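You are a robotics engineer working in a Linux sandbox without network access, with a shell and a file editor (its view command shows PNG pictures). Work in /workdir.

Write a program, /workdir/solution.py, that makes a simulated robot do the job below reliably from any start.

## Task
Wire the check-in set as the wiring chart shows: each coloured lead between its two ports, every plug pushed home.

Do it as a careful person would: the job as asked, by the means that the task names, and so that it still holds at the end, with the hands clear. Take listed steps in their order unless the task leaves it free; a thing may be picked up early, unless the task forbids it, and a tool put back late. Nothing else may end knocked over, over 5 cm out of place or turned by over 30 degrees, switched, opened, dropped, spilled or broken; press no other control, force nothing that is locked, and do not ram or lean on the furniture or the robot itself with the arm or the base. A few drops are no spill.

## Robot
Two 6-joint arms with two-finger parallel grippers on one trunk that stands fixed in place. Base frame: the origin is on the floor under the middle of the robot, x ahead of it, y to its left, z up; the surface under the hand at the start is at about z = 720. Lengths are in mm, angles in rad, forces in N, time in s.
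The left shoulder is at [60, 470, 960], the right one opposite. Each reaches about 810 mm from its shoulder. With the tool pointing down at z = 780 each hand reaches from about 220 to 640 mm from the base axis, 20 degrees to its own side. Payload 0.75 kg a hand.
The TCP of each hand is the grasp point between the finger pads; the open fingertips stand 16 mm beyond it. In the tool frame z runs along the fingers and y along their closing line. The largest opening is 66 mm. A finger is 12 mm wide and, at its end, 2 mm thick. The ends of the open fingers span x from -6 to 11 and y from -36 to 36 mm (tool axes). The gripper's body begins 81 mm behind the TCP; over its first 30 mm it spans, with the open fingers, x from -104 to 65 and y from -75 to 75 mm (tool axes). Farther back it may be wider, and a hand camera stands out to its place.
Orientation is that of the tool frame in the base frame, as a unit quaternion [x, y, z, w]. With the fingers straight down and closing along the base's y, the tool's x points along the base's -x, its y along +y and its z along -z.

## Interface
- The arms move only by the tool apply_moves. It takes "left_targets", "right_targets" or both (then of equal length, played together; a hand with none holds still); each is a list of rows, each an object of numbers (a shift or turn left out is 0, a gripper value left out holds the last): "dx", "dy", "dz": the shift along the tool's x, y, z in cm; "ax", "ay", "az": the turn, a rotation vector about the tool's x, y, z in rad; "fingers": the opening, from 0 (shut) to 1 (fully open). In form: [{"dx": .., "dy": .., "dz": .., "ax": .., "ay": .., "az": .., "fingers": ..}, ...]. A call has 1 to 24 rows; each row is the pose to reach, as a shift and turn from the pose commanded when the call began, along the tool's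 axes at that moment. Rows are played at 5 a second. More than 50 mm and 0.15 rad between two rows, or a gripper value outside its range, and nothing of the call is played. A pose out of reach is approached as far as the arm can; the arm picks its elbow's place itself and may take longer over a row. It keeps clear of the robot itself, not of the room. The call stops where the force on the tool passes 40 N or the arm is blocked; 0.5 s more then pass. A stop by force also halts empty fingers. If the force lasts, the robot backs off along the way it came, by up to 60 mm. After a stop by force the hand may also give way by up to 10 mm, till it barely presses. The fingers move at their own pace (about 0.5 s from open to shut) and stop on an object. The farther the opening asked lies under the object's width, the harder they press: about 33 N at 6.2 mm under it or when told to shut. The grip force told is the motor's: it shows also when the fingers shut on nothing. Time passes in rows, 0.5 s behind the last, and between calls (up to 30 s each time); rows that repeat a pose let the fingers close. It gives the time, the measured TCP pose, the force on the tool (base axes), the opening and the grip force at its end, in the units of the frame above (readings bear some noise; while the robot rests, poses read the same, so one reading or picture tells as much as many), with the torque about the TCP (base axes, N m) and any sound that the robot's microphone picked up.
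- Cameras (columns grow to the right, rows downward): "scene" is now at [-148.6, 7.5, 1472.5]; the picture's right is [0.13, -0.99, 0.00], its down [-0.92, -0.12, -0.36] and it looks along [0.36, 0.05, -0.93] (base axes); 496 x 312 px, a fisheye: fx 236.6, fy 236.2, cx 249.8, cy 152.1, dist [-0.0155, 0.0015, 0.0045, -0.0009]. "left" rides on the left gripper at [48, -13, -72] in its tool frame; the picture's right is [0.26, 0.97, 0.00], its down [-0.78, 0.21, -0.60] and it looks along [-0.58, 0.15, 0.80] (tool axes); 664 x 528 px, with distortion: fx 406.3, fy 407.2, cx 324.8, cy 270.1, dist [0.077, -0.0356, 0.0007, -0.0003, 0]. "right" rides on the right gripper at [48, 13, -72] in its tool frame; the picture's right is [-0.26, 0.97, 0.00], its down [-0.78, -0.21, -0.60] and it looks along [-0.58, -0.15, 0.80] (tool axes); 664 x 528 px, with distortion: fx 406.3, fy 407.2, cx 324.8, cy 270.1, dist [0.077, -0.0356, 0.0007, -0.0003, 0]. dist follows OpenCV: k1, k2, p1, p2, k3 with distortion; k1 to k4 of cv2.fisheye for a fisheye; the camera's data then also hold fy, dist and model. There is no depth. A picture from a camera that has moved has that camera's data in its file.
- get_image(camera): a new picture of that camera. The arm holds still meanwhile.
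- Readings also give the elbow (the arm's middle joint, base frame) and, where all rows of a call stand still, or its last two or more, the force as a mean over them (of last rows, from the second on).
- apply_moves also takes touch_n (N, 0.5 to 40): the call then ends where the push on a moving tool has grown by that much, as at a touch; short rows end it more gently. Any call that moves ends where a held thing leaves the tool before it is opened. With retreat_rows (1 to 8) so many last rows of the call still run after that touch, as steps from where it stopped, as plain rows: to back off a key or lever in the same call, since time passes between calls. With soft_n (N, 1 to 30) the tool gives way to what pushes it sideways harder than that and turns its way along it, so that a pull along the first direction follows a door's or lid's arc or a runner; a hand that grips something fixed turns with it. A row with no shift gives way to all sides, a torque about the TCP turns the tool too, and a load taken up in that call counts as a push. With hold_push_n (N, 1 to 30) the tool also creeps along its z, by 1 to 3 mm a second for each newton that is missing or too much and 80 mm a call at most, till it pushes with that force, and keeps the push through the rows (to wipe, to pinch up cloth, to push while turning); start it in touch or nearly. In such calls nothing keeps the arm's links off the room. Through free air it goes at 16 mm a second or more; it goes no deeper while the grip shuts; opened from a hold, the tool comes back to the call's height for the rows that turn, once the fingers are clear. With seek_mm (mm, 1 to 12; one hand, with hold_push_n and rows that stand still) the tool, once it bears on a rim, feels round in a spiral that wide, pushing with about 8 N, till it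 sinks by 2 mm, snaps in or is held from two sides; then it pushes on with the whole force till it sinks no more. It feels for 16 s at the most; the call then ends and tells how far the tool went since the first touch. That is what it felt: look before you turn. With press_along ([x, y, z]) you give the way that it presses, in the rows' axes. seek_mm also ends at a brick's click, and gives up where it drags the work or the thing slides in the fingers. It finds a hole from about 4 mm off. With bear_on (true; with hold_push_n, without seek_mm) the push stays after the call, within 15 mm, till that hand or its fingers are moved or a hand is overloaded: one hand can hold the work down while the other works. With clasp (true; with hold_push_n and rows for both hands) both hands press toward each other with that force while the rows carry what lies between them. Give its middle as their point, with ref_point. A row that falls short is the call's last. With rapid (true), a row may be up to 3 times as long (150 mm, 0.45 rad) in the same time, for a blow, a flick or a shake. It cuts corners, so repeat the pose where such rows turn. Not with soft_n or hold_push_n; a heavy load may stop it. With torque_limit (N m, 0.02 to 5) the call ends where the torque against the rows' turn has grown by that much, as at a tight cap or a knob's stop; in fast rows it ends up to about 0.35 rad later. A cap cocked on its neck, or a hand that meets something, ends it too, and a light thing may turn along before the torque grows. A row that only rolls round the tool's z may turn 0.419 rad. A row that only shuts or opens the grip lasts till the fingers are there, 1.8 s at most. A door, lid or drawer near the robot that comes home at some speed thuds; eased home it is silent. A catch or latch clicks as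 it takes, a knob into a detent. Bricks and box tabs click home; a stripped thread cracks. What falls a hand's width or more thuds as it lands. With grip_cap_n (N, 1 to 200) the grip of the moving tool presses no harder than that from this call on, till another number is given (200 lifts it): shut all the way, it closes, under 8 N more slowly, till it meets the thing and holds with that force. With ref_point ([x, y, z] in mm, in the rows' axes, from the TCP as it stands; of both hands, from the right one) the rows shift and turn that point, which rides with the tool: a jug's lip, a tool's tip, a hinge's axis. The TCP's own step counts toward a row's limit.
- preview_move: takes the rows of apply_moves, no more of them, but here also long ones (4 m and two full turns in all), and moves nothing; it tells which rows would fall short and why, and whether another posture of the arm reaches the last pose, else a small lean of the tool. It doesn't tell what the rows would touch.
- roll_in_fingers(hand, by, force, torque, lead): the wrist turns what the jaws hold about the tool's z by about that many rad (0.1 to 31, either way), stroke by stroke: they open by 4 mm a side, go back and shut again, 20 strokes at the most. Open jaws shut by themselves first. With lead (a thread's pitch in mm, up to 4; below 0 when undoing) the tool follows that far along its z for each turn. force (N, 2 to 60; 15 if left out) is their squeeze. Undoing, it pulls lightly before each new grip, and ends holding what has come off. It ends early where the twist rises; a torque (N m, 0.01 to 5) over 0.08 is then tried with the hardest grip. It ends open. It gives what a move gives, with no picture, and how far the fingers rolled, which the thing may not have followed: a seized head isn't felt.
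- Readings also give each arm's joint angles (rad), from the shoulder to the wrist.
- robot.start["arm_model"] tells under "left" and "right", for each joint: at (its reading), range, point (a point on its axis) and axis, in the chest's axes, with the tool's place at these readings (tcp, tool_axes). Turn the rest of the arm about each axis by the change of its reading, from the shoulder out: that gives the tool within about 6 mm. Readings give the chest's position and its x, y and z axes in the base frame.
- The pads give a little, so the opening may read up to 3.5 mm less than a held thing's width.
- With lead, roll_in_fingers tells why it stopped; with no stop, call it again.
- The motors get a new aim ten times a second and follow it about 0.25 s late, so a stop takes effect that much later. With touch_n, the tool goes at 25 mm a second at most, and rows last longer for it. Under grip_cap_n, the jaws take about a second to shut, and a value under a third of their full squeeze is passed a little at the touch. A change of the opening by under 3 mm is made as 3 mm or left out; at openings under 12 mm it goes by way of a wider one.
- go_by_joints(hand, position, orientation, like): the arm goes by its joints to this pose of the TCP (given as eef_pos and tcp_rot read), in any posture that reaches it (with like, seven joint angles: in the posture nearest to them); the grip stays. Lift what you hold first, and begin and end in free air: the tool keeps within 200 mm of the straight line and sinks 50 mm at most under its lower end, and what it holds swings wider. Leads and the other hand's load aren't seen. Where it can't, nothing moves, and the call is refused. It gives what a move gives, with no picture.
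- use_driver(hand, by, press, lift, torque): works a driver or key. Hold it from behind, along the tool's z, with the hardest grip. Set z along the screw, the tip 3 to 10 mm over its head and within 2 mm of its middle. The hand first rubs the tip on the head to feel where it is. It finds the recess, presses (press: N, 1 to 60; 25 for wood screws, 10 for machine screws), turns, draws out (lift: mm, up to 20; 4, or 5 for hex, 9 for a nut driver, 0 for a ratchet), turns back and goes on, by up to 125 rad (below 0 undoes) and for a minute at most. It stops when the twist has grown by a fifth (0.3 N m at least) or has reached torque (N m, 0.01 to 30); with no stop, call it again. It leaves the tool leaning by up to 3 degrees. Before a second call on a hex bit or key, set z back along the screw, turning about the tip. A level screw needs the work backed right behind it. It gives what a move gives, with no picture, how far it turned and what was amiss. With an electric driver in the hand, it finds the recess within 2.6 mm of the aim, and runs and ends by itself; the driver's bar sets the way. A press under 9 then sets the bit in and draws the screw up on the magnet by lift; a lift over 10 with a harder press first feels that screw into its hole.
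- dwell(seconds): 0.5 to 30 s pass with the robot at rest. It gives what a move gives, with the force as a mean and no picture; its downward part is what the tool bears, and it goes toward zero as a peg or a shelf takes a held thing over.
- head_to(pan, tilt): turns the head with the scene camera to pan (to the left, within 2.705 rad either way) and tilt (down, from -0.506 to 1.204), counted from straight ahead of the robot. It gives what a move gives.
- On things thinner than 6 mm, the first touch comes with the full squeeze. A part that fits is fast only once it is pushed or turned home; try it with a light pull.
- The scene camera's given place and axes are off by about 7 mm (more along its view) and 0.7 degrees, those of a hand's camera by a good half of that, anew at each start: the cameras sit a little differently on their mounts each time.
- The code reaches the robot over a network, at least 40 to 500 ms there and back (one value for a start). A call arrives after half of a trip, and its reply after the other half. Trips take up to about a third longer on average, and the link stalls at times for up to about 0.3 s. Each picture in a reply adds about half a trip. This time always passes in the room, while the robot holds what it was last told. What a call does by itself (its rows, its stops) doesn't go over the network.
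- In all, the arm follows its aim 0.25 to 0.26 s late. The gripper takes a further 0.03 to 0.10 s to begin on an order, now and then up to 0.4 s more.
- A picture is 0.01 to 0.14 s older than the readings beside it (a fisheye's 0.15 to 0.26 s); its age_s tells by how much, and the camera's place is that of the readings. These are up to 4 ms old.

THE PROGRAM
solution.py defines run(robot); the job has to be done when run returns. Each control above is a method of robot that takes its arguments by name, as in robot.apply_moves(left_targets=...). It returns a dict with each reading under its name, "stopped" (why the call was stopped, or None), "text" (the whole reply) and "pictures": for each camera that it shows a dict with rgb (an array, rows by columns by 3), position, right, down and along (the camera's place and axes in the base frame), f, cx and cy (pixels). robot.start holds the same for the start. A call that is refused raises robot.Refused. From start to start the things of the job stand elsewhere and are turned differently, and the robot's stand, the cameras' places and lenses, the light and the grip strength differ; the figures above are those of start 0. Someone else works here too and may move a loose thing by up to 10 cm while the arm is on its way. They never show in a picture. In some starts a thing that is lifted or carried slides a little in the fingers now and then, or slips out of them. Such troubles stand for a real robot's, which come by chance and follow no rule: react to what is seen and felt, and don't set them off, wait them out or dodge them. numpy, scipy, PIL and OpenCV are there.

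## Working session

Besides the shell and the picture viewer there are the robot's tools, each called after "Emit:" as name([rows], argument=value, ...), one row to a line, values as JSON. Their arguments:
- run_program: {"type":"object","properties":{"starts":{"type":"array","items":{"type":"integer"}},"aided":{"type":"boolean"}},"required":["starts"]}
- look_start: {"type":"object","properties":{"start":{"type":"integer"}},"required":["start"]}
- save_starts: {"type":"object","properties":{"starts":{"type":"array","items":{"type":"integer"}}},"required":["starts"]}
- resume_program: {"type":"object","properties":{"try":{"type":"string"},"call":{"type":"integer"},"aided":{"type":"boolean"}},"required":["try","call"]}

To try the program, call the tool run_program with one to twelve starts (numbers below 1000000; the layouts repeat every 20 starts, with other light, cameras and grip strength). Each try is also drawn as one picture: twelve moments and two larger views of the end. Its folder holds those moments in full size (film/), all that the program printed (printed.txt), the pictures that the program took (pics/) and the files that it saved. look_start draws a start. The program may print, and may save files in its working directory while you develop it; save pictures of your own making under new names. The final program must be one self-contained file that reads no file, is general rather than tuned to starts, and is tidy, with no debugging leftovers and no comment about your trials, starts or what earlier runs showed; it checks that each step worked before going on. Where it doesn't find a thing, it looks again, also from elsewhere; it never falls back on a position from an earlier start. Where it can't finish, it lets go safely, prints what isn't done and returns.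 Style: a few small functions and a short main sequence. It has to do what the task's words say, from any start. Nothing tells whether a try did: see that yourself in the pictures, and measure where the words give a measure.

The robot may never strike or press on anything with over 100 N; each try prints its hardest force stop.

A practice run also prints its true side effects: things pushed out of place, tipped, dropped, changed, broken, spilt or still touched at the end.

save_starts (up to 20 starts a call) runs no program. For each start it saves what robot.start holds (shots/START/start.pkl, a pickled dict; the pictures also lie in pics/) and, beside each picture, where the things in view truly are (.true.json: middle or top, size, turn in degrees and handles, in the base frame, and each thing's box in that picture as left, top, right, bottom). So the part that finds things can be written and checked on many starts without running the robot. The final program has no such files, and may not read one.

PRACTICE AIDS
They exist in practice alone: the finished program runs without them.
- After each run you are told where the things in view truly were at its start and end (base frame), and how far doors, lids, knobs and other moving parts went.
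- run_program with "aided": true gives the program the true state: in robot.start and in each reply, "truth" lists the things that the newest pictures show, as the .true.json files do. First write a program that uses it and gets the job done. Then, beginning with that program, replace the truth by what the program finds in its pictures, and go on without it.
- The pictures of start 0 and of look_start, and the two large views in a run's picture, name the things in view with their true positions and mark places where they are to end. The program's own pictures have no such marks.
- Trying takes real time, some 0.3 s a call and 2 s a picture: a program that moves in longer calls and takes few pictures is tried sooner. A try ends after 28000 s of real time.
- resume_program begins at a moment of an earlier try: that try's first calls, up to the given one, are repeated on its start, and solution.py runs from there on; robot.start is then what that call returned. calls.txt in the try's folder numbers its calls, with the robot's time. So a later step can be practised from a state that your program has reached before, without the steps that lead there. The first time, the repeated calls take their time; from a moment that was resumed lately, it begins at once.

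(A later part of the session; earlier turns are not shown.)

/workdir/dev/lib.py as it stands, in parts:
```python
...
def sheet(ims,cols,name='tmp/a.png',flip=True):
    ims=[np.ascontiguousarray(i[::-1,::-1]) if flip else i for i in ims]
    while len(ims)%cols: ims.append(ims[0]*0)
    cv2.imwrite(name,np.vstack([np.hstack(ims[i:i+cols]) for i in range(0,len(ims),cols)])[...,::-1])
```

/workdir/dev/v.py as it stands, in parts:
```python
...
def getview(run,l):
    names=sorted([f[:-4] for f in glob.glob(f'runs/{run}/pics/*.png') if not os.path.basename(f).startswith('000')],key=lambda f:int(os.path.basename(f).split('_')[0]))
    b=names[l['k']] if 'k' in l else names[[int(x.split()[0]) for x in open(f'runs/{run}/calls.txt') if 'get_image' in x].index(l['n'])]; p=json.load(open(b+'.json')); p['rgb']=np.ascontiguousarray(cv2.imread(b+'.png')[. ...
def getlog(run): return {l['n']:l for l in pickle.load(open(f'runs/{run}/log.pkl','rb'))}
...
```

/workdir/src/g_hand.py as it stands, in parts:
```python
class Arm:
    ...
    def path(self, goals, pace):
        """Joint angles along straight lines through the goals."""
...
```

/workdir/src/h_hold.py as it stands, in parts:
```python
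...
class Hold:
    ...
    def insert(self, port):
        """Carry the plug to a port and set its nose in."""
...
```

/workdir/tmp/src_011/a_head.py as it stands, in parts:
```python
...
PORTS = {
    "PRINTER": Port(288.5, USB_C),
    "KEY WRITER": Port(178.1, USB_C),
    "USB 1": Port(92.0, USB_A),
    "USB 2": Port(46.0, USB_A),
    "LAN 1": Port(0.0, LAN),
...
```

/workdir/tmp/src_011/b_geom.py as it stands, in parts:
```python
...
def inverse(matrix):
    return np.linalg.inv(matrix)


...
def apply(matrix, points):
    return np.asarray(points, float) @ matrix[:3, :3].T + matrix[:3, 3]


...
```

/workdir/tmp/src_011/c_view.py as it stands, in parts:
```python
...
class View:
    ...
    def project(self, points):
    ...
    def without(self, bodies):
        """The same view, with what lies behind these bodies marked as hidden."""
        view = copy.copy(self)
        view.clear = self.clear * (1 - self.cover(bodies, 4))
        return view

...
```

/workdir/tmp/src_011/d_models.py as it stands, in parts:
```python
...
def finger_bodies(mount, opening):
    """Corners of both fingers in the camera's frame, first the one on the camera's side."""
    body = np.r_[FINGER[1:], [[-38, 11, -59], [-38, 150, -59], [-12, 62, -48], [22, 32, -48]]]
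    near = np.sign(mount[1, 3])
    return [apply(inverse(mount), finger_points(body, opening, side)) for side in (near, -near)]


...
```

```bash
cd /workdir && cat dev/log.py dev/build.py dev/v.py dev/ins.py dev/replay.py dev/rig.py dev/mosaic.py; ls runs; df -h /workdir; ls runs/*14*
```

```text
import pickle, traceback, time as _time
np.set_printoptions(suppress=True,precision=1,linewidth=200)
LOG=[]; CALLS=[]; TXT=open('log.txt','w'); ST=dict(k=-1,n=0,truth=None,t=0)
NAMES={USB_C:'C',USB_A:'A',LAN:'LAN',DC:'DC'}
def say(*a): print(f"[{ST['n']}]",*a,file=TXT,flush=True)
def deg(M):
    v=vector(M); return np.r_[v[:3],np.degrees(v[3:])]
class Spy:
    def __init__(s,r): s.r=r; s.start=r.start
    def __getattr__(s,k):
        f=getattr(s.r,k)
        def g(**kw):
            out=f(**kw); ST['n']+=1; ST['k']+=k=='get_image'; ST['t']=out.get('time_s',ST['t'])
            if out.get('truth'): ST['truth']=out['truth']
            ex=[l for l in out['text'].split('\n') if not l.startswith(('left_','right_','chest','head','time','left joints','right joints','stops so far'))] if k!='get_image' or out['text']!='taken' else []
            if ex: say('   REPLY',' | '.join(ex)[:330])
            return out
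        return g
def wrap(owner,name,after):
    f=owner[name] if isinstance(owner,dict) else getattr(owner,name)
    def g(*a,**k):
        n=ST['n']; r=f(*a,**k); after(r,n,*a,**k); return r
    if isinstance(owner,dict): owner[name]=g
    else: setattr(owner,name,g)
G=globals()
def a_play(r,n,arm,aims,opening=None,**o):
    CALLS.append(dict(n=ST['n'],side=arm.side,aims=np.array(aims),q=arm.angles.copy(),lag=arm.lag.copy(),force=arm.force,tool=arm.tool,stopped=arm.stopped))
wrap(Arm,'play',a_play)
def a_update(r,n,tr,view,angles): ST['m']=r
wrap(Tracker,'update',a_update)
def a_look(r,n,arm,seated,held=()):
    LOG.append(dict(n=ST['n'],k=ST['k'],side=arm.side,tool=arm.tool,mount=arm.tracker.mount,opening=arm.opening,seated=set(seated),truth=ST['truth'],m=ST['m'],angles=arm.angles,aim=arm.aim,force=arm.force,state=arm.tracker.state,fits=[]))
wrap(G,'look',a_look)
def a_fit(r,n,view,colour,kind,c,spread,reach):
    ST['fit']=(int(r.matched.sum()),int(r.seen.sum()))
    if spread is not LYING: LOG[-1]['fits'].append((colour,tuple(kind),nudged(c,r.step),ST['fit']))
wrap(G,'fit_plug',a_fit)
def a_check(r,n,h,slack=1):
    arm=h.arm; v=deg(h.pose@pose((h.kind.nose_length,0,0))); p=min(PORTS.values(),key=lambda p:abs(p.y-v[1])); v[1]-=p.y; v[2]-=PORT_Z
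    LOG[-1]['held']=h.in_tool
    say('  nose',v,'in',deg(hand_pose((0,0,0),0,ST['pitch'])@h.in_tool),ST['fit'],len(LOG[-1]['fits']),'m',ST['m'],r,h.firm(),'w',arm.opening,truth_x(h))
wrap(Hold,'check',a_check)
def truth_x(h):
    T=[t for t in ST['truth'] or [] if t['name']==h.colour+' plug']
    if not T: return ''
    b=h.arm.tracker.base(h.arm.tracker.state); o=np.array([481 if b[0,3]<506 else 531,-50 if b[1,3]>-75 else -100,720])
    c=apply(h.pose,[(h.kind.nose_length-h.kind.length-10)/2,0,0]); t=min(T,key=lambda t:np.linalg.norm(t['centre']-o-c))
    return f"truth {t['centre']-o} est {c} tilt {t['tilt']}"
def a_feel(r,n,h,port):
    d=h.arm.tool[:3,:3]@(h.tip-apply(h.in_tool,(h.kind.nose_length,0,0))); say('FELT',port,r,d); ST['pushes'].append(f"f{d[0]:.1f}" if r else 'nofeel')
wrap(Hold,'feel_tip',a_feel)
def a_enter(r,n,h,port):
    say('ENTER',port,r); ST['pushes'].append(f"in@{ST.get('F')}" if r else f"NOIN@{ST.get('F')}")
wrap(Hold,'enter',a_enter)
def a_push(r,n,h):
    e=h.slide.place; say('PUSHED',h.arm.snapped); ST['pushes'].append(f"{'ok' if h.arm.snapped else 'NO'}@{ST.get('F')}{'s'*sum(bool(c['stopped']) for c in CALLS if c['n']>n)}/{e[0]-h.kind.nose_length:.1f},{e[2]:.1f}")
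wrap(Hold,'push_home',a_push)
def a_adv(r,n,s,depth):
    e=s.place; ST['F']=0; CALLS[-1].update(e=e,depth=depth,drift=s.drift.copy())
    if depth>-5: say('   creep',round(depth,1),e,s.drift[1:])
wrap(Slide,'advance',a_adv)
def a_press(r,n,s,force,down):
    e=s.place; ST['F']=force; CALLS[-1].update(e=e,F=force,down=down,drift=s.drift.copy(),mouth=s.mouth); say('   press',force,down,e,np.degrees(Rotation.from_matrix(s.arm.tool[:3,:3]@s.turn.T).as_rotvec()),s.arm.opening)
wrap(Slide,'press',a_press)
def a_meas(r,n,arm,port,seated):
    v=deg(inverse(port_pose(port))@r.pose) if r else None; say('MEASURE',port,v,r and round(r.quality,2)); ST['pushes'].append(f"x{v[0]:.1f}" if r else 'xNONE')
wrap(G,'look_at_port',a_meas)
wrap(G,'take_in_port',lambda r,n,*a:(say('RETAKE',r is not None),ST['pushes'].append('retake' if r else 'noretake')))
wrap(Hold,'put_down',lambda r,n,h,spot: (say('PUT',spot),ST['pushes'].append('put')))
def a_search(r,n,job):
    say('SEARCH from',n,[(p.colour[0]+NAMES[p.kind],deg(p.pose)[[0,1,5]].round().astype(int).tolist(),round(float(p.quality),2),int(p.room)) for p in job.plugs])
    if len(job.pairs())<len(job.open_ports()): ST['pushes'].append(f'missing{len(job.open_ports())-len(job.pairs())}')
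wrap(Job,'search',a_search)
_pick=pick_up
def pick_up(arm,plug,pitch,seated,*a):
    ST['pitch']=pitch; ST['what']=f"[{ST['n']}] {arm.side[0]}{np.degrees(pitch):.0f} {plug.colour[0]}{NAMES[plug.kind]} {deg(plug.pose)[[0,1,5]].round().astype(int).tolist()} r{plug.room}"
    say('PICK',ST['what']); r=_pick(arm,plug,pitch,seated,*a); say('PICKED',r is not None,arm.opening,ST['fit'])
    if r is None: ST['pushes'].append('nopick')
    return r
_adv=Job.advance
def advance(job):
    ST['pushes']=[]; ST['what']='-'; s=set(job.seated); _adv(job); print(ST['what'],*ST['pushes'],*(job.seated-s)); say('DONE',ST['what'],*ST['pushes'],*(job.seated-s))
Job.advance=advance
wrap(Arm,'calibrate',lambda r,n,arm: say('CAL',arm.side,r))
wrap(Tracker,'acquire',lambda r,n,tr,v,a: say('ACQ',r,tr.state[:3]))
_run=run
def run(robot):
    try: _run(Spy(robot))
    except Exception: traceback.print_exc(file=TXT); print(traceback.format_exc()[-600:])
    finally:
        print('calls',ST['n'],'t',ST['t'],'cpu',round(_time.process_time())); pickle.dump(LOG,open('log.pkl','wb')); pickle.dump(CALLS,open('calls.pkl','wb')); TXT.close()
import sys,glob
s=''.join(open(f).read() for f in sorted(glob.glob('/workdir/src/*.py')))
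for t in sys.argv[1:]: s+='\n\n'+open(t).read()
open('/workdir/solution.py','w').write(s); print(len(s.splitlines()),'lines')
import sys; sys.path.insert(0,'dev')
from lib import *
import json
def getview(run,l):
    names=sorted([f[:-4] for f in glob.glob(f'runs/{run}/pics/*.png') if not os.path.basename(f).startswith('000')],key=lambda f:int(os.path.basename(f).split('_')[0]))
    b=names[l['k']] if 'k' in l else names[[int(x.split()[0]) for x in open(f'runs/{run}/calls.txt') if 'get_image' in x].index(l['n'])]; p=json.load(open(b+'.json')); p['rgb']=np.ascontiguousarray(cv2.imread(b+'.png')[...,::-1]); return View(p),p
def getlog(run): return {l['n']:l for l in pickle.load(open(f'runs/{run}/log.pkl','rb'))}
if __name__=='__main__':
    # v.py run cols scale size idx...
    run=sys.argv[1]; L=getlog(run); cols=int(sys.argv[2]); sc=float(sys.argv[3]); sz=int(sys.argv[4]); ims=[]
    for i in map(int,sys.argv[5:]):
        l=L[min(k for k in L if k>=i)]; v,p=getview(run,l); cam=l['tool']@l['mount']
        im=cv2.resize(p['rgb'],None,fx=sc,fy=sc,interpolation=cv2.INTER_CUBIC)
        if not os.environ.get('RAW'):
            near=apply(inverse(cam),PORT_EDGES[:,0]); dots(im,v.project(near[near[:,2]>30]),(255,0,255),sc)
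            for col,k,c,m in l['fits'][-1:]: dots(im,v.project(apply(c,outline(Kind(*k),c)[:,0])),(255,255,0),sc)
        if sz:
            u=v.project(apply(inverse(l['mount']),[-10,0,16])); im=cv2.getRectSubPix(im,(int(sz*sc),int(sz*sc)),tuple(u*sc))
        im=np.ascontiguousarray(im[::-1,::-1]); cv2.putText(im,f"{l['n']}",(5,18),0,.6,(0,255,255),2); ims.append(im)
    sheet(ims,cols,flip=False)
import sys,re
# ins.py run from to : compact log
run=sys.argv[1]; a,b=int(sys.argv[2]),int(sys.argv[3])
for l in open(f'runs/{run}/log.txt'):
    m=re.match(r'\[(\d+)\]',l)
    if m and a<=int(m.group(1))<=b:
        l=re.sub(r'\s+',' ',l).replace('[ ','[').replace(' ]',']')
        l=re.sub(r'stopped in row (\d+) \(\w+ hand\): the force on the tool passed its limit at (\d+) N.*',r'STOP row\1 \2N',l)
        print(l[:int(sys.argv[4]) if len(sys.argv)>4 else 170])
import sys; sys.path.insert(0,'dev')
from err import *
# replay the tracker over logged looks; error of the held plug near the ports
if os.environ.get('X'): exec(os.environ['X'])
rows={}
for run in sys.argv[1:]:
    L=getlog(run); o=origin(run); E={}; T={}; st=pickle.load(open(f"shots/{int(run.split('start')[1])%20}/start.pkl",'rb'))
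    for n,l in L.items():
        if l['side'] not in T:
            t=T[l['side']]=Tracker(Chain(st,l['side']),l['mount']); t.state=l['state'].copy(); t.spread=np.diag(np.r_[5,5,.01,.01,.008,.008,.02,.02,.02,t.LOCAL]**2)
        t=T[l['side']]; v,p=getview(run,l); cam=t.tool(l['angles'])@t.mount
        b=finger_bodies(l['mount'],l['opening'])+[x for s in l['seated'] for x in plug_bodies(PORTS[s].kind,inverse(cam)@port_pose(s))]
        held='held' in l and l['fits']
        if held: k=Kind(*l['fits'][-1][1]); b+=plug_bodies(k,inverse(l['mount'])@l['held'],30)
        m=t.update(v.without(b),l['angles'])
        if held and l['truth']:
            col=l['fits'][-1][0]; P=t.tool(l['angles'])@l['held']; c=apply(P,[(k.nose_length-k.length-10)/2,0,0]); tip=apply(P,[k.nose_length,0,0])
            port=min(PORTS,key=lambda p:abs(PORTS[p].y-tip[1]))
            if os.environ.get('V') and int(os.environ['V'].split()[0])<=n<=int(os.environ['V'].split()[1]):
                tt=[x for x in l['truth'] if x['name']==col+' plug']; tt.sort(key=lambda x:np.linalg.norm(np.array(x['centre'])-o-c))
                print(n,c,c-(np.array(tt[0]['centre'])-o),'tool',t.tool(l['angles'])[:3,3]-l['tool'][:3,3],m,l['fits'][-1][3])
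            if not(-22<tip[0]<-2 and abs(tip[2]-41)<4 and abs(tip[1]-PORTS[port].y)<5): continue
            tt=[x for x in l['truth'] if x['name']==col+' plug']; tt.sort(key=lambda x:np.linalg.norm(np.array(x['centre'])-o-c))
            if tt: E.setdefault(port,[]).append(np.r_[c-(np.array(tt[0]['centre'])-o),m])
    for p,e in E.items(): rows.setdefault(p,[]).append(np.mean(e[1:4],axis=0))
for p in PORTS:
    if p in rows: print(f'{p:11}',*[f'({r[0]:4.1f} {r[1]:4.1f} {r[2]:4.1f} m{r[3]:.0f})' for r in rows[p]])
print('std',np.concatenate([r-np.mean(r,0) for r in rows.values()]).std(0))
# rig.py run call port experiment.py : build a solution that resumes with a plug in hand
import sys,glob,pickle,base64,numpy as np
run,call,port,exp=sys.argv[1:5]; call=int(call)
L={l['n']:l for l in pickle.load(open(f'runs/{run}/log.pkl','rb'))}; l=L[call]
C=[c for c in pickle.load(open(f'runs/{run}/calls.pkl','rb')) if c['n']<=call and c['side']==l['side']]
st=pickle.load(open(f"shots/{int(run.split('start')[1])}/start.pkl",'rb'))
D=dict(side=l['side'],mount=l['mount'],state=l['state'],aim=l['aim'],held=l.get('held'),seated=l['seated'],lag=C[-1]['lag'],port=port,
       model={k:st[k] for k in ('arm_model','chest position','chest axes')},angles=l['angles'])
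s=''.join(open(f).read() for f in sorted(glob.glob('/workdir/src/*.py')))
s+=f'''
import pickle,base64
D=pickle.loads(base64.b64decode("{base64.b64encode(pickle.dumps(D)).decode()}"))
def revive(robot):
    arm=Arm.__new__(Arm); arm.robot,arm.side=robot,D['side']; arm.chain=Chain(D['model'],arm.side)
    arm.sounds=[]; arm.read(robot.start); arm.aim=D['aim']; arm.lag=D['lag']; arm.lag_spread=np.diag(np.r_[np.full(6,.002),.1*STICKING]**2)
    arm.tracker=Tracker(arm.chain,D['mount']); arm.tracker.state=D['state']; arm.tracker.spread=np.diag(np.r_[.5,.5,.001,[.001]*6,[.5]*3,[.002]*3]**2)
    hold=Hold.__new__(Hold); hold.arm,hold.colour,hold.kind,hold.seated,hold.in_tool=arm,LEADS[D['port']],PORTS[D['port']].kind,D['seated'],D['held']
    ST['pitch']=np.arcsin(arm.tool[0,2]); ST['pushes']=[]
    print('same',abs(arm.angles-D['angles']).max())
    return arm,hold,D['port']
'''+open(exp).read()+'\n\n'+open('dev/log.py').read()
open('solution.py','w').write(s)
import sys; sys.path.insert(0,'dev')
from v import *
# rectify onto the plane x=0
def rect(run,n,y0,y1,z0=-15,z1=75,sc=5):
    L=getlog(run); l=L[n]; v,p=getview(run,l); cam=l['tool']@l['mount']
    Z,Y=np.meshgrid(np.arange(z1,z0,-1/sc),np.arange(y1,y0,-1/sc),indexing='ij')
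    px=v.project(apply(inverse(cam),np.stack([0*Y,Y,Z],-1))).astype(np.float32)
    im=cv2.remap((255*(p['rgb']/255.)**.6).astype(np.uint8),px,None,cv2.INTER_CUBIC)
    for y in range(int(y0//10*10),int(y1),10): cv2.line(im,(int((y1-y)*sc),0),(int((y1-y)*sc),6+6*(y%50==0)),(255,0,0))
    for z in range(-10,z1,10): cv2.line(im,(0,int((z1-z)*sc)),(6+6*(z%50==0),int((z1-z)*sc)),(255,0,0))
    cv2.putText(im,f"{run[-1]} {n} {cam[:3,3].round()}",(20,30),0,.5,(0,255,255),1)
    return im
if __name__=='__main__':
    ims=[]
    for r,ns in (('011_start3',(27,58)),('011_start2',(300,306)),('011_start1',(370,377))):
        L=getlog(r)
        for n in ns: ims.append(rect(r,min(k for k in L if k>=n),190,370))
    sheet(ims,2,flip=False)
002_start1
003_start0
004_start0
004_start1
004_start14
004_start6
004_start7
005_start0
005_start1
006_start0
007_start0
008_start0
009_start0
010_start0
011_start0
011_start1
011_start2
011_start3
012_start2
013_start2
014_start0
014_start1
014_start2
014_start3
Filesystem      Size  Used Avail Use% Mounted on
/dev/vda        252G  3.3G   78G   4% /
runs/004_start14:
calls.txt
film
film.png
log.pkl
pics
printed.txt
solution.py

runs/014_start0:
calls.pkl
calls.txt
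film
film.png
log.pkl
log.txt
pics
printed.txt
solution.py

runs/014_start1:
calls.pkl
calls.txt
film
film.png
log.pkl
log.txt
pics
printed.txt
solution.py

runs/014_start2:
calls.pkl
calls.txt
film
film.png
log.pkl
log.txt
pics
printed.txt
solution.py

runs/014_start3:
calls.pkl
calls.txt
film
film.png
log.pkl
log.txt
pics
printed.txt
solution.py
```

```bash
cd /workdir && for i in 0 1 2 3; do echo == $i; cat runs/014_start$i/printed.txt; done; grep -h SEARCH runs/014_start1/log.txt | cut -c1-420
```

```text
== 0
[42] l30 gA [-22, 92, 11] r16 f0.1 in@6 ok@18/1.1,-0.8 x-0.1 USB 1
[146] l30 oC [-35, 141, -5] r16 f-0.3 in@15 ok@15/0.7,0.1 x0.1 KEY WRITER
[223] r30 rDC [-37, -111, -23] r16 f1.5 in@3 ok@12/1.6,-0.8 x0.2 DC IN
[298] l30 gC [-48, 222, 10] r16 f-0.4 in@9 ok@12/0.3,-0.2 x-0.2 PRINTER
[374] r35 oA [-41, 9, -8] r16 f1.0 in@6 ok@12/-0.4,-0.5 x-1.1 USB 2
[461] r30 bLAN [-57, -154, 2] r16 f0.0 in@3 ok@12/0.3,0.1 x-0.2 DOOR LOCKS
[533] r30 bLAN [-64, -22, 10] r16 f0.9 in@3 ok@15/1.1,-0.6 x0.2 LAN 2
[600] r20 rDC [-119, -219, -22] r16 f0.9 in@6 ok@12/0.9,-0.7 x-0.2 POWER
All leads are plugged in.
calls 660 t 750.0 cpu 43
== 1
[41] l30 oC [-60, 170, -1] r16 f0.0 in@12 ok@15/0.1,-1.4 x-2.0 retake NO@33ss/4.9,1.5 x-0.5 retake NO@27ssss/2.5,-0.8 x-0.8 retake NO@33ssss/5.5,1.7 x-0.9 retake KEY WRITER
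[191] r30 oA [-67, 37, 3] r16 f1.6 in@6 ok@12/0.1,-0.0 x-1.1 USB 2
[282] r25 bLAN [-61, -56, -1] r16 f0.7 in@3 ok@12/1.2,-0.6 x-0.5 DOOR LOCKS
[369] r30 bLAN [-58, 78, 41] r16 put
[417] r30 gA [-53, 20, 20] r16 f0.6 in@9 ok@18/1.2,-1.3 x-1.2 USB 1
[509] r30 rDC [-124, -134, -6] r16 f1.7 in@6 ok@15/1.8,-0.7 x-0.5 DC IN
[598] r20 rDC [-135, -274, -32] r16 f1.5 in@3 ok@12/1.2,-0.3 x-0.2 POWER
[685] l30 gC [-180, 224, 51] r16 put
[720] l30 gC [-128, 299, 46] r16 f0.2 in@6 ok@12/0.8,-0.6 x-0.3 PRINTER
[787] r20 bLAN [-103, -34, 39] r11 nopick
[803] r20 bLAN [-102, -34, 39] r7 nopick
[819] r20 bLAN [-103, -34, 39] r12 nopick
[835] r20 bLAN [-103, -34, 39] r8 nopick
[866] r20 bLAN [-96, -30, 37] r16 nopick
[882] r20 bLAN [-91, -26, 36] r16 nopick
[898] r20 bLAN [-81, -15, 36] r16 nopick
[918] r20 bLAN [-66, 2, 35] r16 f0.8 in@3 ok@15/0.8,-0.5 x0.2 LAN 2
All leads are plugged in.
calls 980 t 1173.7 cpu 75
== 2
[27] r30 rDC [-21, -246, -17] r16 f1.4 in@3 ok@12/0.7,-0.9 x-0.4 DC IN
[116] l30 oC [-19, 129, -27] r16 f0.2 in@12 ok@12/0.5,-0.0 x0.3 KEY WRITER
[194] l30 oA [-80, 12, -27] r16 f1.5 in@6 ok@12/1.0,-0.5 x-0.4 USB 2
[271] l35 gC [-73, 251, -20] r16 f0.4 in@6 ok@12/0.6,-0.1 x-0.3 PRINTER
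[342] r20 rDC [-61, -374, -45] r16 f-0.7 in@9 ok@12/-1.7,0.3 x-1.8 POWER
[414] l30 gA [-119, 126, -26] r16 f1.3 in@9 ok@18/1.1,-0.5 x-0.3 USB 1
[486] r30 bLAN [-136, -51, -20] r16 f0.3 in@3 ok@12/1.0,-1.1 x-0.2 DOOR LOCKS
[554] r30 bLAN [-93, 81, 41] r16 nopick
[570] r30 bLAN [-94, 80, 42] r16 nopick
[590] r30 bLAN [-94, 81, 46] r16 f0.8 in@3 ok@15/1.4,-0.6 x0.4 LAN 2
All leads are plugged in.
calls 652 t 904.3 cpu 42
== 3
[40] r25 oA [-41, -63, 17] r16 f1.3 in@6 ok@15/1.3,-0.8 x0.6 USB 2
[118] r30 rDC [-45, -207, -13] r16 f1.3 in@6 ok@12/1.5,-0.8 x-0.1 DC IN
[193] l30 gC [-22, 331, -5] r16 f-1.4 in@9 ok@12/0.6,-0.1 x-0.8 PRINTER
[271] l35 gA [-35, 201, 6] r16 f0.3 in@9 ok@18/0.9,-0.7 x-1.1 USB 1
[366] r20 rDC [-75, -337, -36] r16 f1.1 in@6 ok@12/1.1,-0.6 x0.2 POWER
[441] r30 bLAN [-118, -177, -11] r16 nopick
[464] l30 oC [-102, 52, 2] r16 f-0.4 in@12 ok@18/0.4,-0.7 x-1.0 KEY WRITER
[540] r30 bLAN [-76, 6, -25] r6 put
[571] r30 bLAN [-99, -56, -33] r16 put
[601] r30 bLAN [-63, -3, -1] r16 nopick
[635] r25 bLAN [-131, -172, -55] r6 f0.5 in@3 ok@12/1.0,-0.4 x-0.1 DOOR LOCKS
[703] r25 bLAN [-39, 53, 58] r16 nopick
[719] r25 bLAN [-45, 86, 62] r13 nopick
-
-
-
-
-
-
-
-
-
-
-
Not plugged in: LAN 2
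calls 802 t 1070.3 cpu 57
[40] SEARCH from 11 [('rDC', [-137, -266, -6], 1.0, 16), ('oA', [-67, 37, -4], 1.0, 16), ('oC', [-60, 170, -1], 1.0, 16), ('rDC', [-124, -134, -5], 0.98, 16), ('gA', [-139, 101, 23], 0.92, 6), ('bLAN', [-58, 76, -1], 0.92, 16), ('bLAN', [-61, -56, -1], 0.9, 16), ('gC', [-181, 219, 25], 0.83, 16)]
[190] SEARCH from 163 [('rDC', [-124, -135, -6], 1.0, 16), ('rDC', [-137, -266, -6], 1.0, 16), ('bLAN', [-58, 76, -1], 0.93, 16), ('oA', [-67, 37, 3], 0.93, 16), ('gA', [-134, 102, 22], 0.9, 8), ('bLAN', [-61, -56, -1], 0.81, 16), ('gC', [-181, 219, 24], 0.7, 16)]
[282] SEARCH from 252 [('bLAN', [-58, 76, -1], 1.0, 15), ('bLAN', [-61, -56, -1], 0.97, 16), ('rDC', [-137, -266, -6], 0.96, 16), ('rDC', [-124, -135, -6], 0.94, 16), ('gA', [-137, 111, 28], 0.9, 14), ('gC', [-181, 219, 24], 0.8, 16)]
[369] SEARCH from 342 [('gA', [-136, 111, 27], 0.98, 16), ('rDC', [-124, -134, -6], 0.98, 12), ('rDC', [-137, -266, -6], 0.98, 16), ('bLAN', [-58, 78, 41], 0.97, 16), ('gC', [-181, 219, 23], 0.7, 16)]
[417] SEARCH from 389 [('rDC', [-137, -265, -6], 0.98, 16), ('rDC', [-124, -134, -6], 0.95, 16), ('bLAN', [-110, -43, 23], 0.93, 7), ('gA', [-53, 20, 20], 0.93, 16), ('gC', [-182, 225, 61], 0.63, 16)]
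[509] SEARCH from 481 [('rDC', [-137, -266, -6], 0.98, 16), ('rDC', [-124, -134, -6], 0.98, 16), ('bLAN', [-110, -43, 22], 0.89, 9), ('gC', [-180, 224, 50], 0.72, 16)]
[598] SEARCH from 571 [('rDC', [-135, -274, -32], 0.96, 16), ('bLAN', [-102, -28, 29], 0.92, 16), ('gC', [-180, 223, 50], 0.6, 16)]
[684] SEARCH from 658 [('bLAN', [-103, -34, 39], 0.97, 14), ('gC', [-180, 224, 51], 0.77, 16)]
[719] SEARCH from 708 [('gC', [-128, 299, 46], 0.95, 16), ('bLAN', [-103, -34, 39], 0.93, 16)]
[787] SEARCH from 780 [('bLAN', [-103, -34, 39], 0.97, 11)]
[802] SEARCH from 795 [('bLAN', [-102, -34, 39], 0.79, 7)]
[818] SEARCH from 811 [('bLAN', [-103, -34, 39], 0.93, 12)]
[834] SEARCH from 827 [('bLAN', [-103, -34, 39], 0.95, 8)]
[866] SEARCH from 847 [('bLAN', [-96, -30, 37], 0.98, 16)]
[881] SEARCH from 874 [('bLAN', [-91, -26, 36], 0.94, 16)]
[897] SEARCH from 890 [('bLAN', [-81, -15, 36], 0.89, 16)]
[917] SEARCH from 910 [('bLAN', [-66, 2, 35], 0.93, 16)]
```

View /workdir/runs/014_start1/film.png

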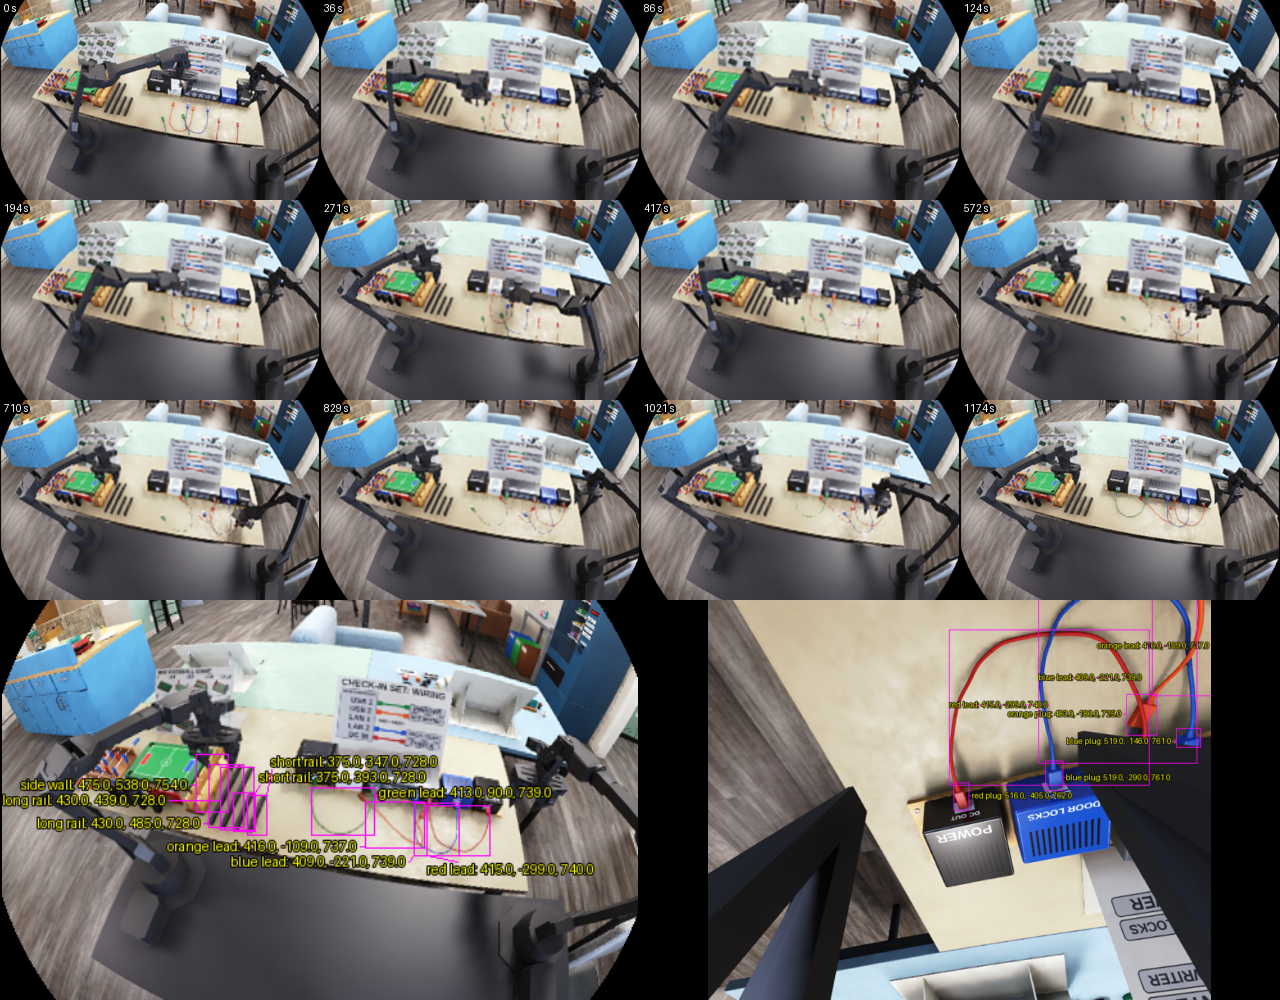

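```bash
cd /workdir && cat dev/lib.py && cat > dev/top.py <<'EOF'
import sys,re; sys.path.insert(0,'dev')
from v import *
# top.py run cols scale [idx...] : mosaic from above of each search
def mosaic(run,L,ns,sc=1.0,x0=-300,x1=20,y0=-450,y1=430):
    X,Y=np.meshgrid(np.arange(x1,x0,-1/sc),np.arange(y1,y0,-1/sc),indexing='ij'); G=np.stack([X,Y,0*X+4],-1)
    out=np.zeros(X.shape+(3,),np.uint8); best=np.full(X.shape,1e9)
    for n in ns:
        l=L[n]; v,p=getview(run,l); cam=l['tool']@l['mount']; v=v.without(finger_bodies(l['mount'],l['opening']))
        px=v.project(apply(inverse(cam),G)).astype(np.float32)
        ok=cv2.remap(v.clear,px,None,cv2.INTER_NEAREST)>0
        d=np.where(ok,np.hypot(Y-cam[1,3],0.3*(X-cam[0,3]))/cam[2,3],1e9); m=d<best
        out[m]=cv2.remap(p['rgb'],px,None,cv2.INTER_LINEAR)[m]; best=np.minimum(best,d)
    for q in PORTS.values(): cv2.circle(out,(int((y1-q.y)*sc),int(x1*sc)),3,(255,0,255),-1)
    return out
if __name__=='__main__':
    run=sys.argv[1]; L=getlog(run); cols=int(sys.argv[2]); sc=float(sys.argv[3]); ims=[]
    S=[(int(m[2]),int(m[1])) for m in (re.match(r'\[(\d+)\] SEARCH from (\d+)',l) for l in open(f'runs/{run}/log.txt')) if m]
    for k,(a,b) in enumerate(S):
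        if len(sys.argv)>4 and str(k) not in sys.argv[4:]: continue
        im=mosaic(run,L,[n for n in L if a<n<=b],sc); cv2.putText(im,f"{k}: {b}",(5,18),0,.6,(0,255,255),2); ims.append(im)
    sheet(ims,cols,flip=False)
EOF
python3 dev/top.py 014_start1 2 0.85 0 1 2 3 4 5 6 7 8 9
```

```text
import glob, pickle, os
_here=os.path.dirname(os.path.abspath(__file__))
for _f in sorted(glob.glob(_here+'/../src/*.py')): exec(compile(open(_f).read(),_f,'exec'))
np.set_printoptions(suppress=True,precision=2,linewidth=170)
def load(run):
    L=pickle.load(open(f'runs/{run}/log.pkl','rb'))
    for l in L: l['p']=l['r']['pictures'][l['side']]
    return L
def picpose(p):
    T=np.eye(4); T[:3,:3]=Rotation.from_matrix(np.array([p['right'],p['down'],p['along']]).T).as_matrix(); T[:3,3]=p['position']; return T
def readpose(la,side): return pose(la[side+'_eef_pos'],Rotation.from_quat(la[side+'_tcp_rot']).as_rotvec())
def dots(im,px,col=(255,0,0),sc=1):
    for u in px.reshape(-1,2):
        if abs(u).max()<3000: cv2.circle(im,tuple(np.int32(((u+.5)*sc-.5)*8)),int(8*max(1,sc/2.5)),col,-1,cv2.LINE_AA,3)
def sheet(ims,cols,name='tmp/a.png',flip=True):
    ims=[np.ascontiguousarray(i[::-1,::-1]) if flip else i for i in ims]
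    while len(ims)%cols: ims.append(ims[0]*0)
    cv2.imwrite(name,np.vstack([np.hstack(ims[i:i+cols]) for i in range(0,len(ims),cols)])[...,::-1])
```

View /workdir/tmp/a.png

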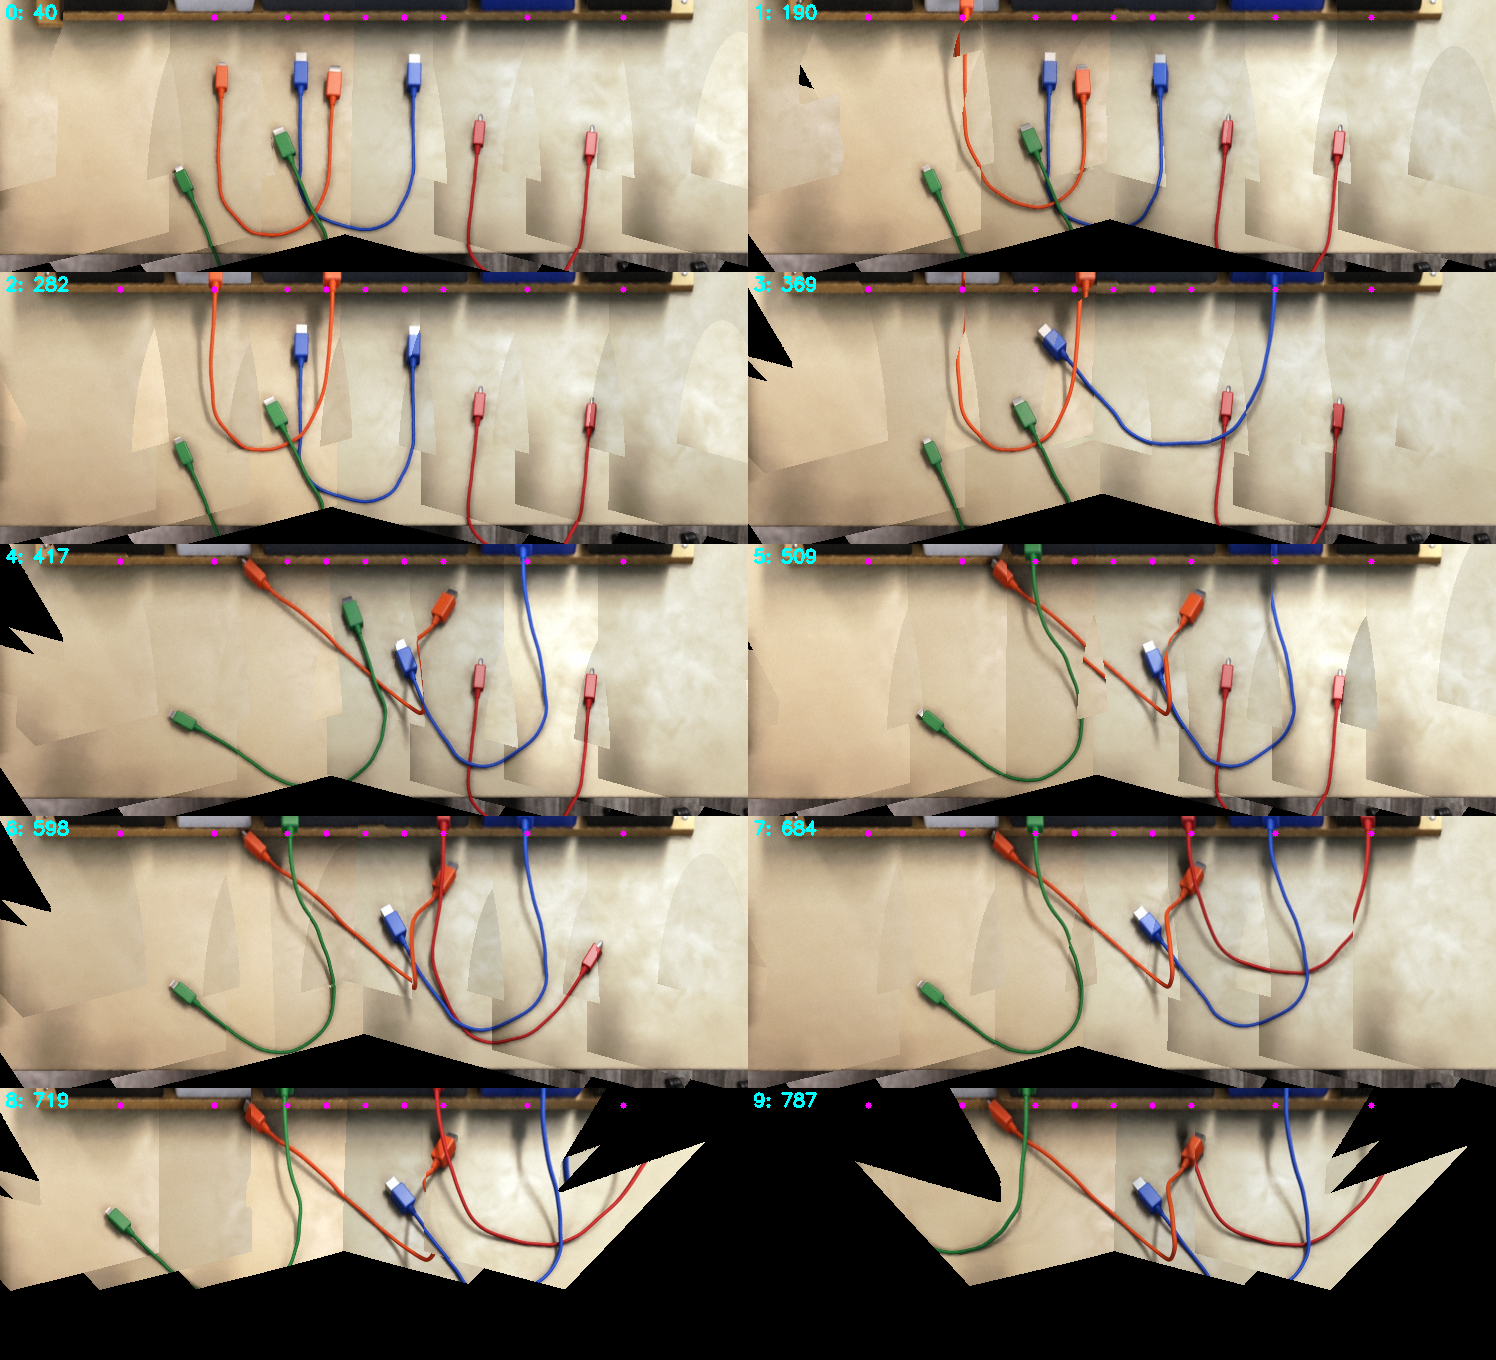

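```bash
cd /workdir && python3 dev/ins.py 014_start1 369 390 && RAW=1 python3 dev/v.py 014_start1 4 0.55 0 370 373 376 379 381 383 385 390
```

```text
[369] SEARCH from 342 [('gA', [-136, 111, 27], 0.98, 16), ('rDC', [-124, -134, -6], 0.98, 12), ('rDC', [-137, -266, -6], 0.98, 16), ('bLAN', [-58, 78, 41], 0.97, 16), ('g
[369] PICK [369] r30 bLAN [-58, 78, 41] r16 
[380] nose [-57.2 -10.1 -25.8 -0.9 1.7 41.3] in [12.5 -0.2 -16.6 -0.1 1. 0.3] (28, 40) 1 m 21 True True w 15.2 truth [-76. 67. 16.] est [-75.1 66.1 15.9] tilt 89 
[380] PICKED True 15.2 (28, 40) 
[382] nose [-40.1 5.7 42.6 0.5 -0.3 0.6] in [12.5 -0.2 -16.6 -0.1 1. 0.3] (18, 47) 2 m 93 False True w 15.0 truth [-64. -40. 76.] est [-64. -40.5 83.5] tilt 80 
[384] nose [-99.4 1.7 42.6 0.2 -0.4 0.1] in [12.5 -0.2 -16.6 -0.1 1. 0.3] (30, 47) 2 m 47 False True w 15.0 truth [-124. -44. 76.] est [-123.3 -44.3 83.5] tilt 80 
[386] nose [-103.6 -0.5 -30.6 0.2 12.2 0.6] in [10.8 0.7 -26.1 0.4 12.8 1.2] (31, 47) 2 m 51 True False w 15.0 truth [-127. -47. 15.] est [-127. -46.7 15.5] tilt 79 
[387] PUT [-115. -46.] 
[389] DONE [369] r30 bLAN [-58, 78, 41] r16 put 
[390] REPLY STOP row3 60N
```

View /workdir/tmp/a.png

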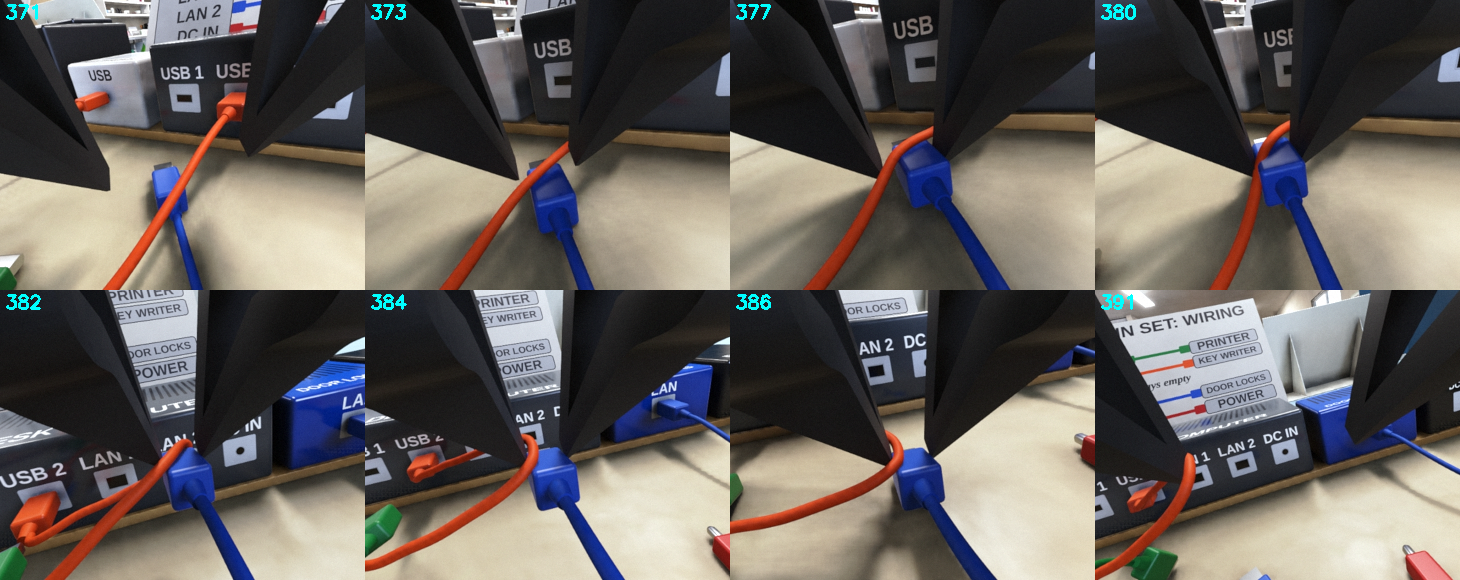

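```bash
cd /workdir && python3 dev/top.py 014_start3 2 0.85 0 2 5 6 7 8 9 10 11 13
```

```text
(no output)
```

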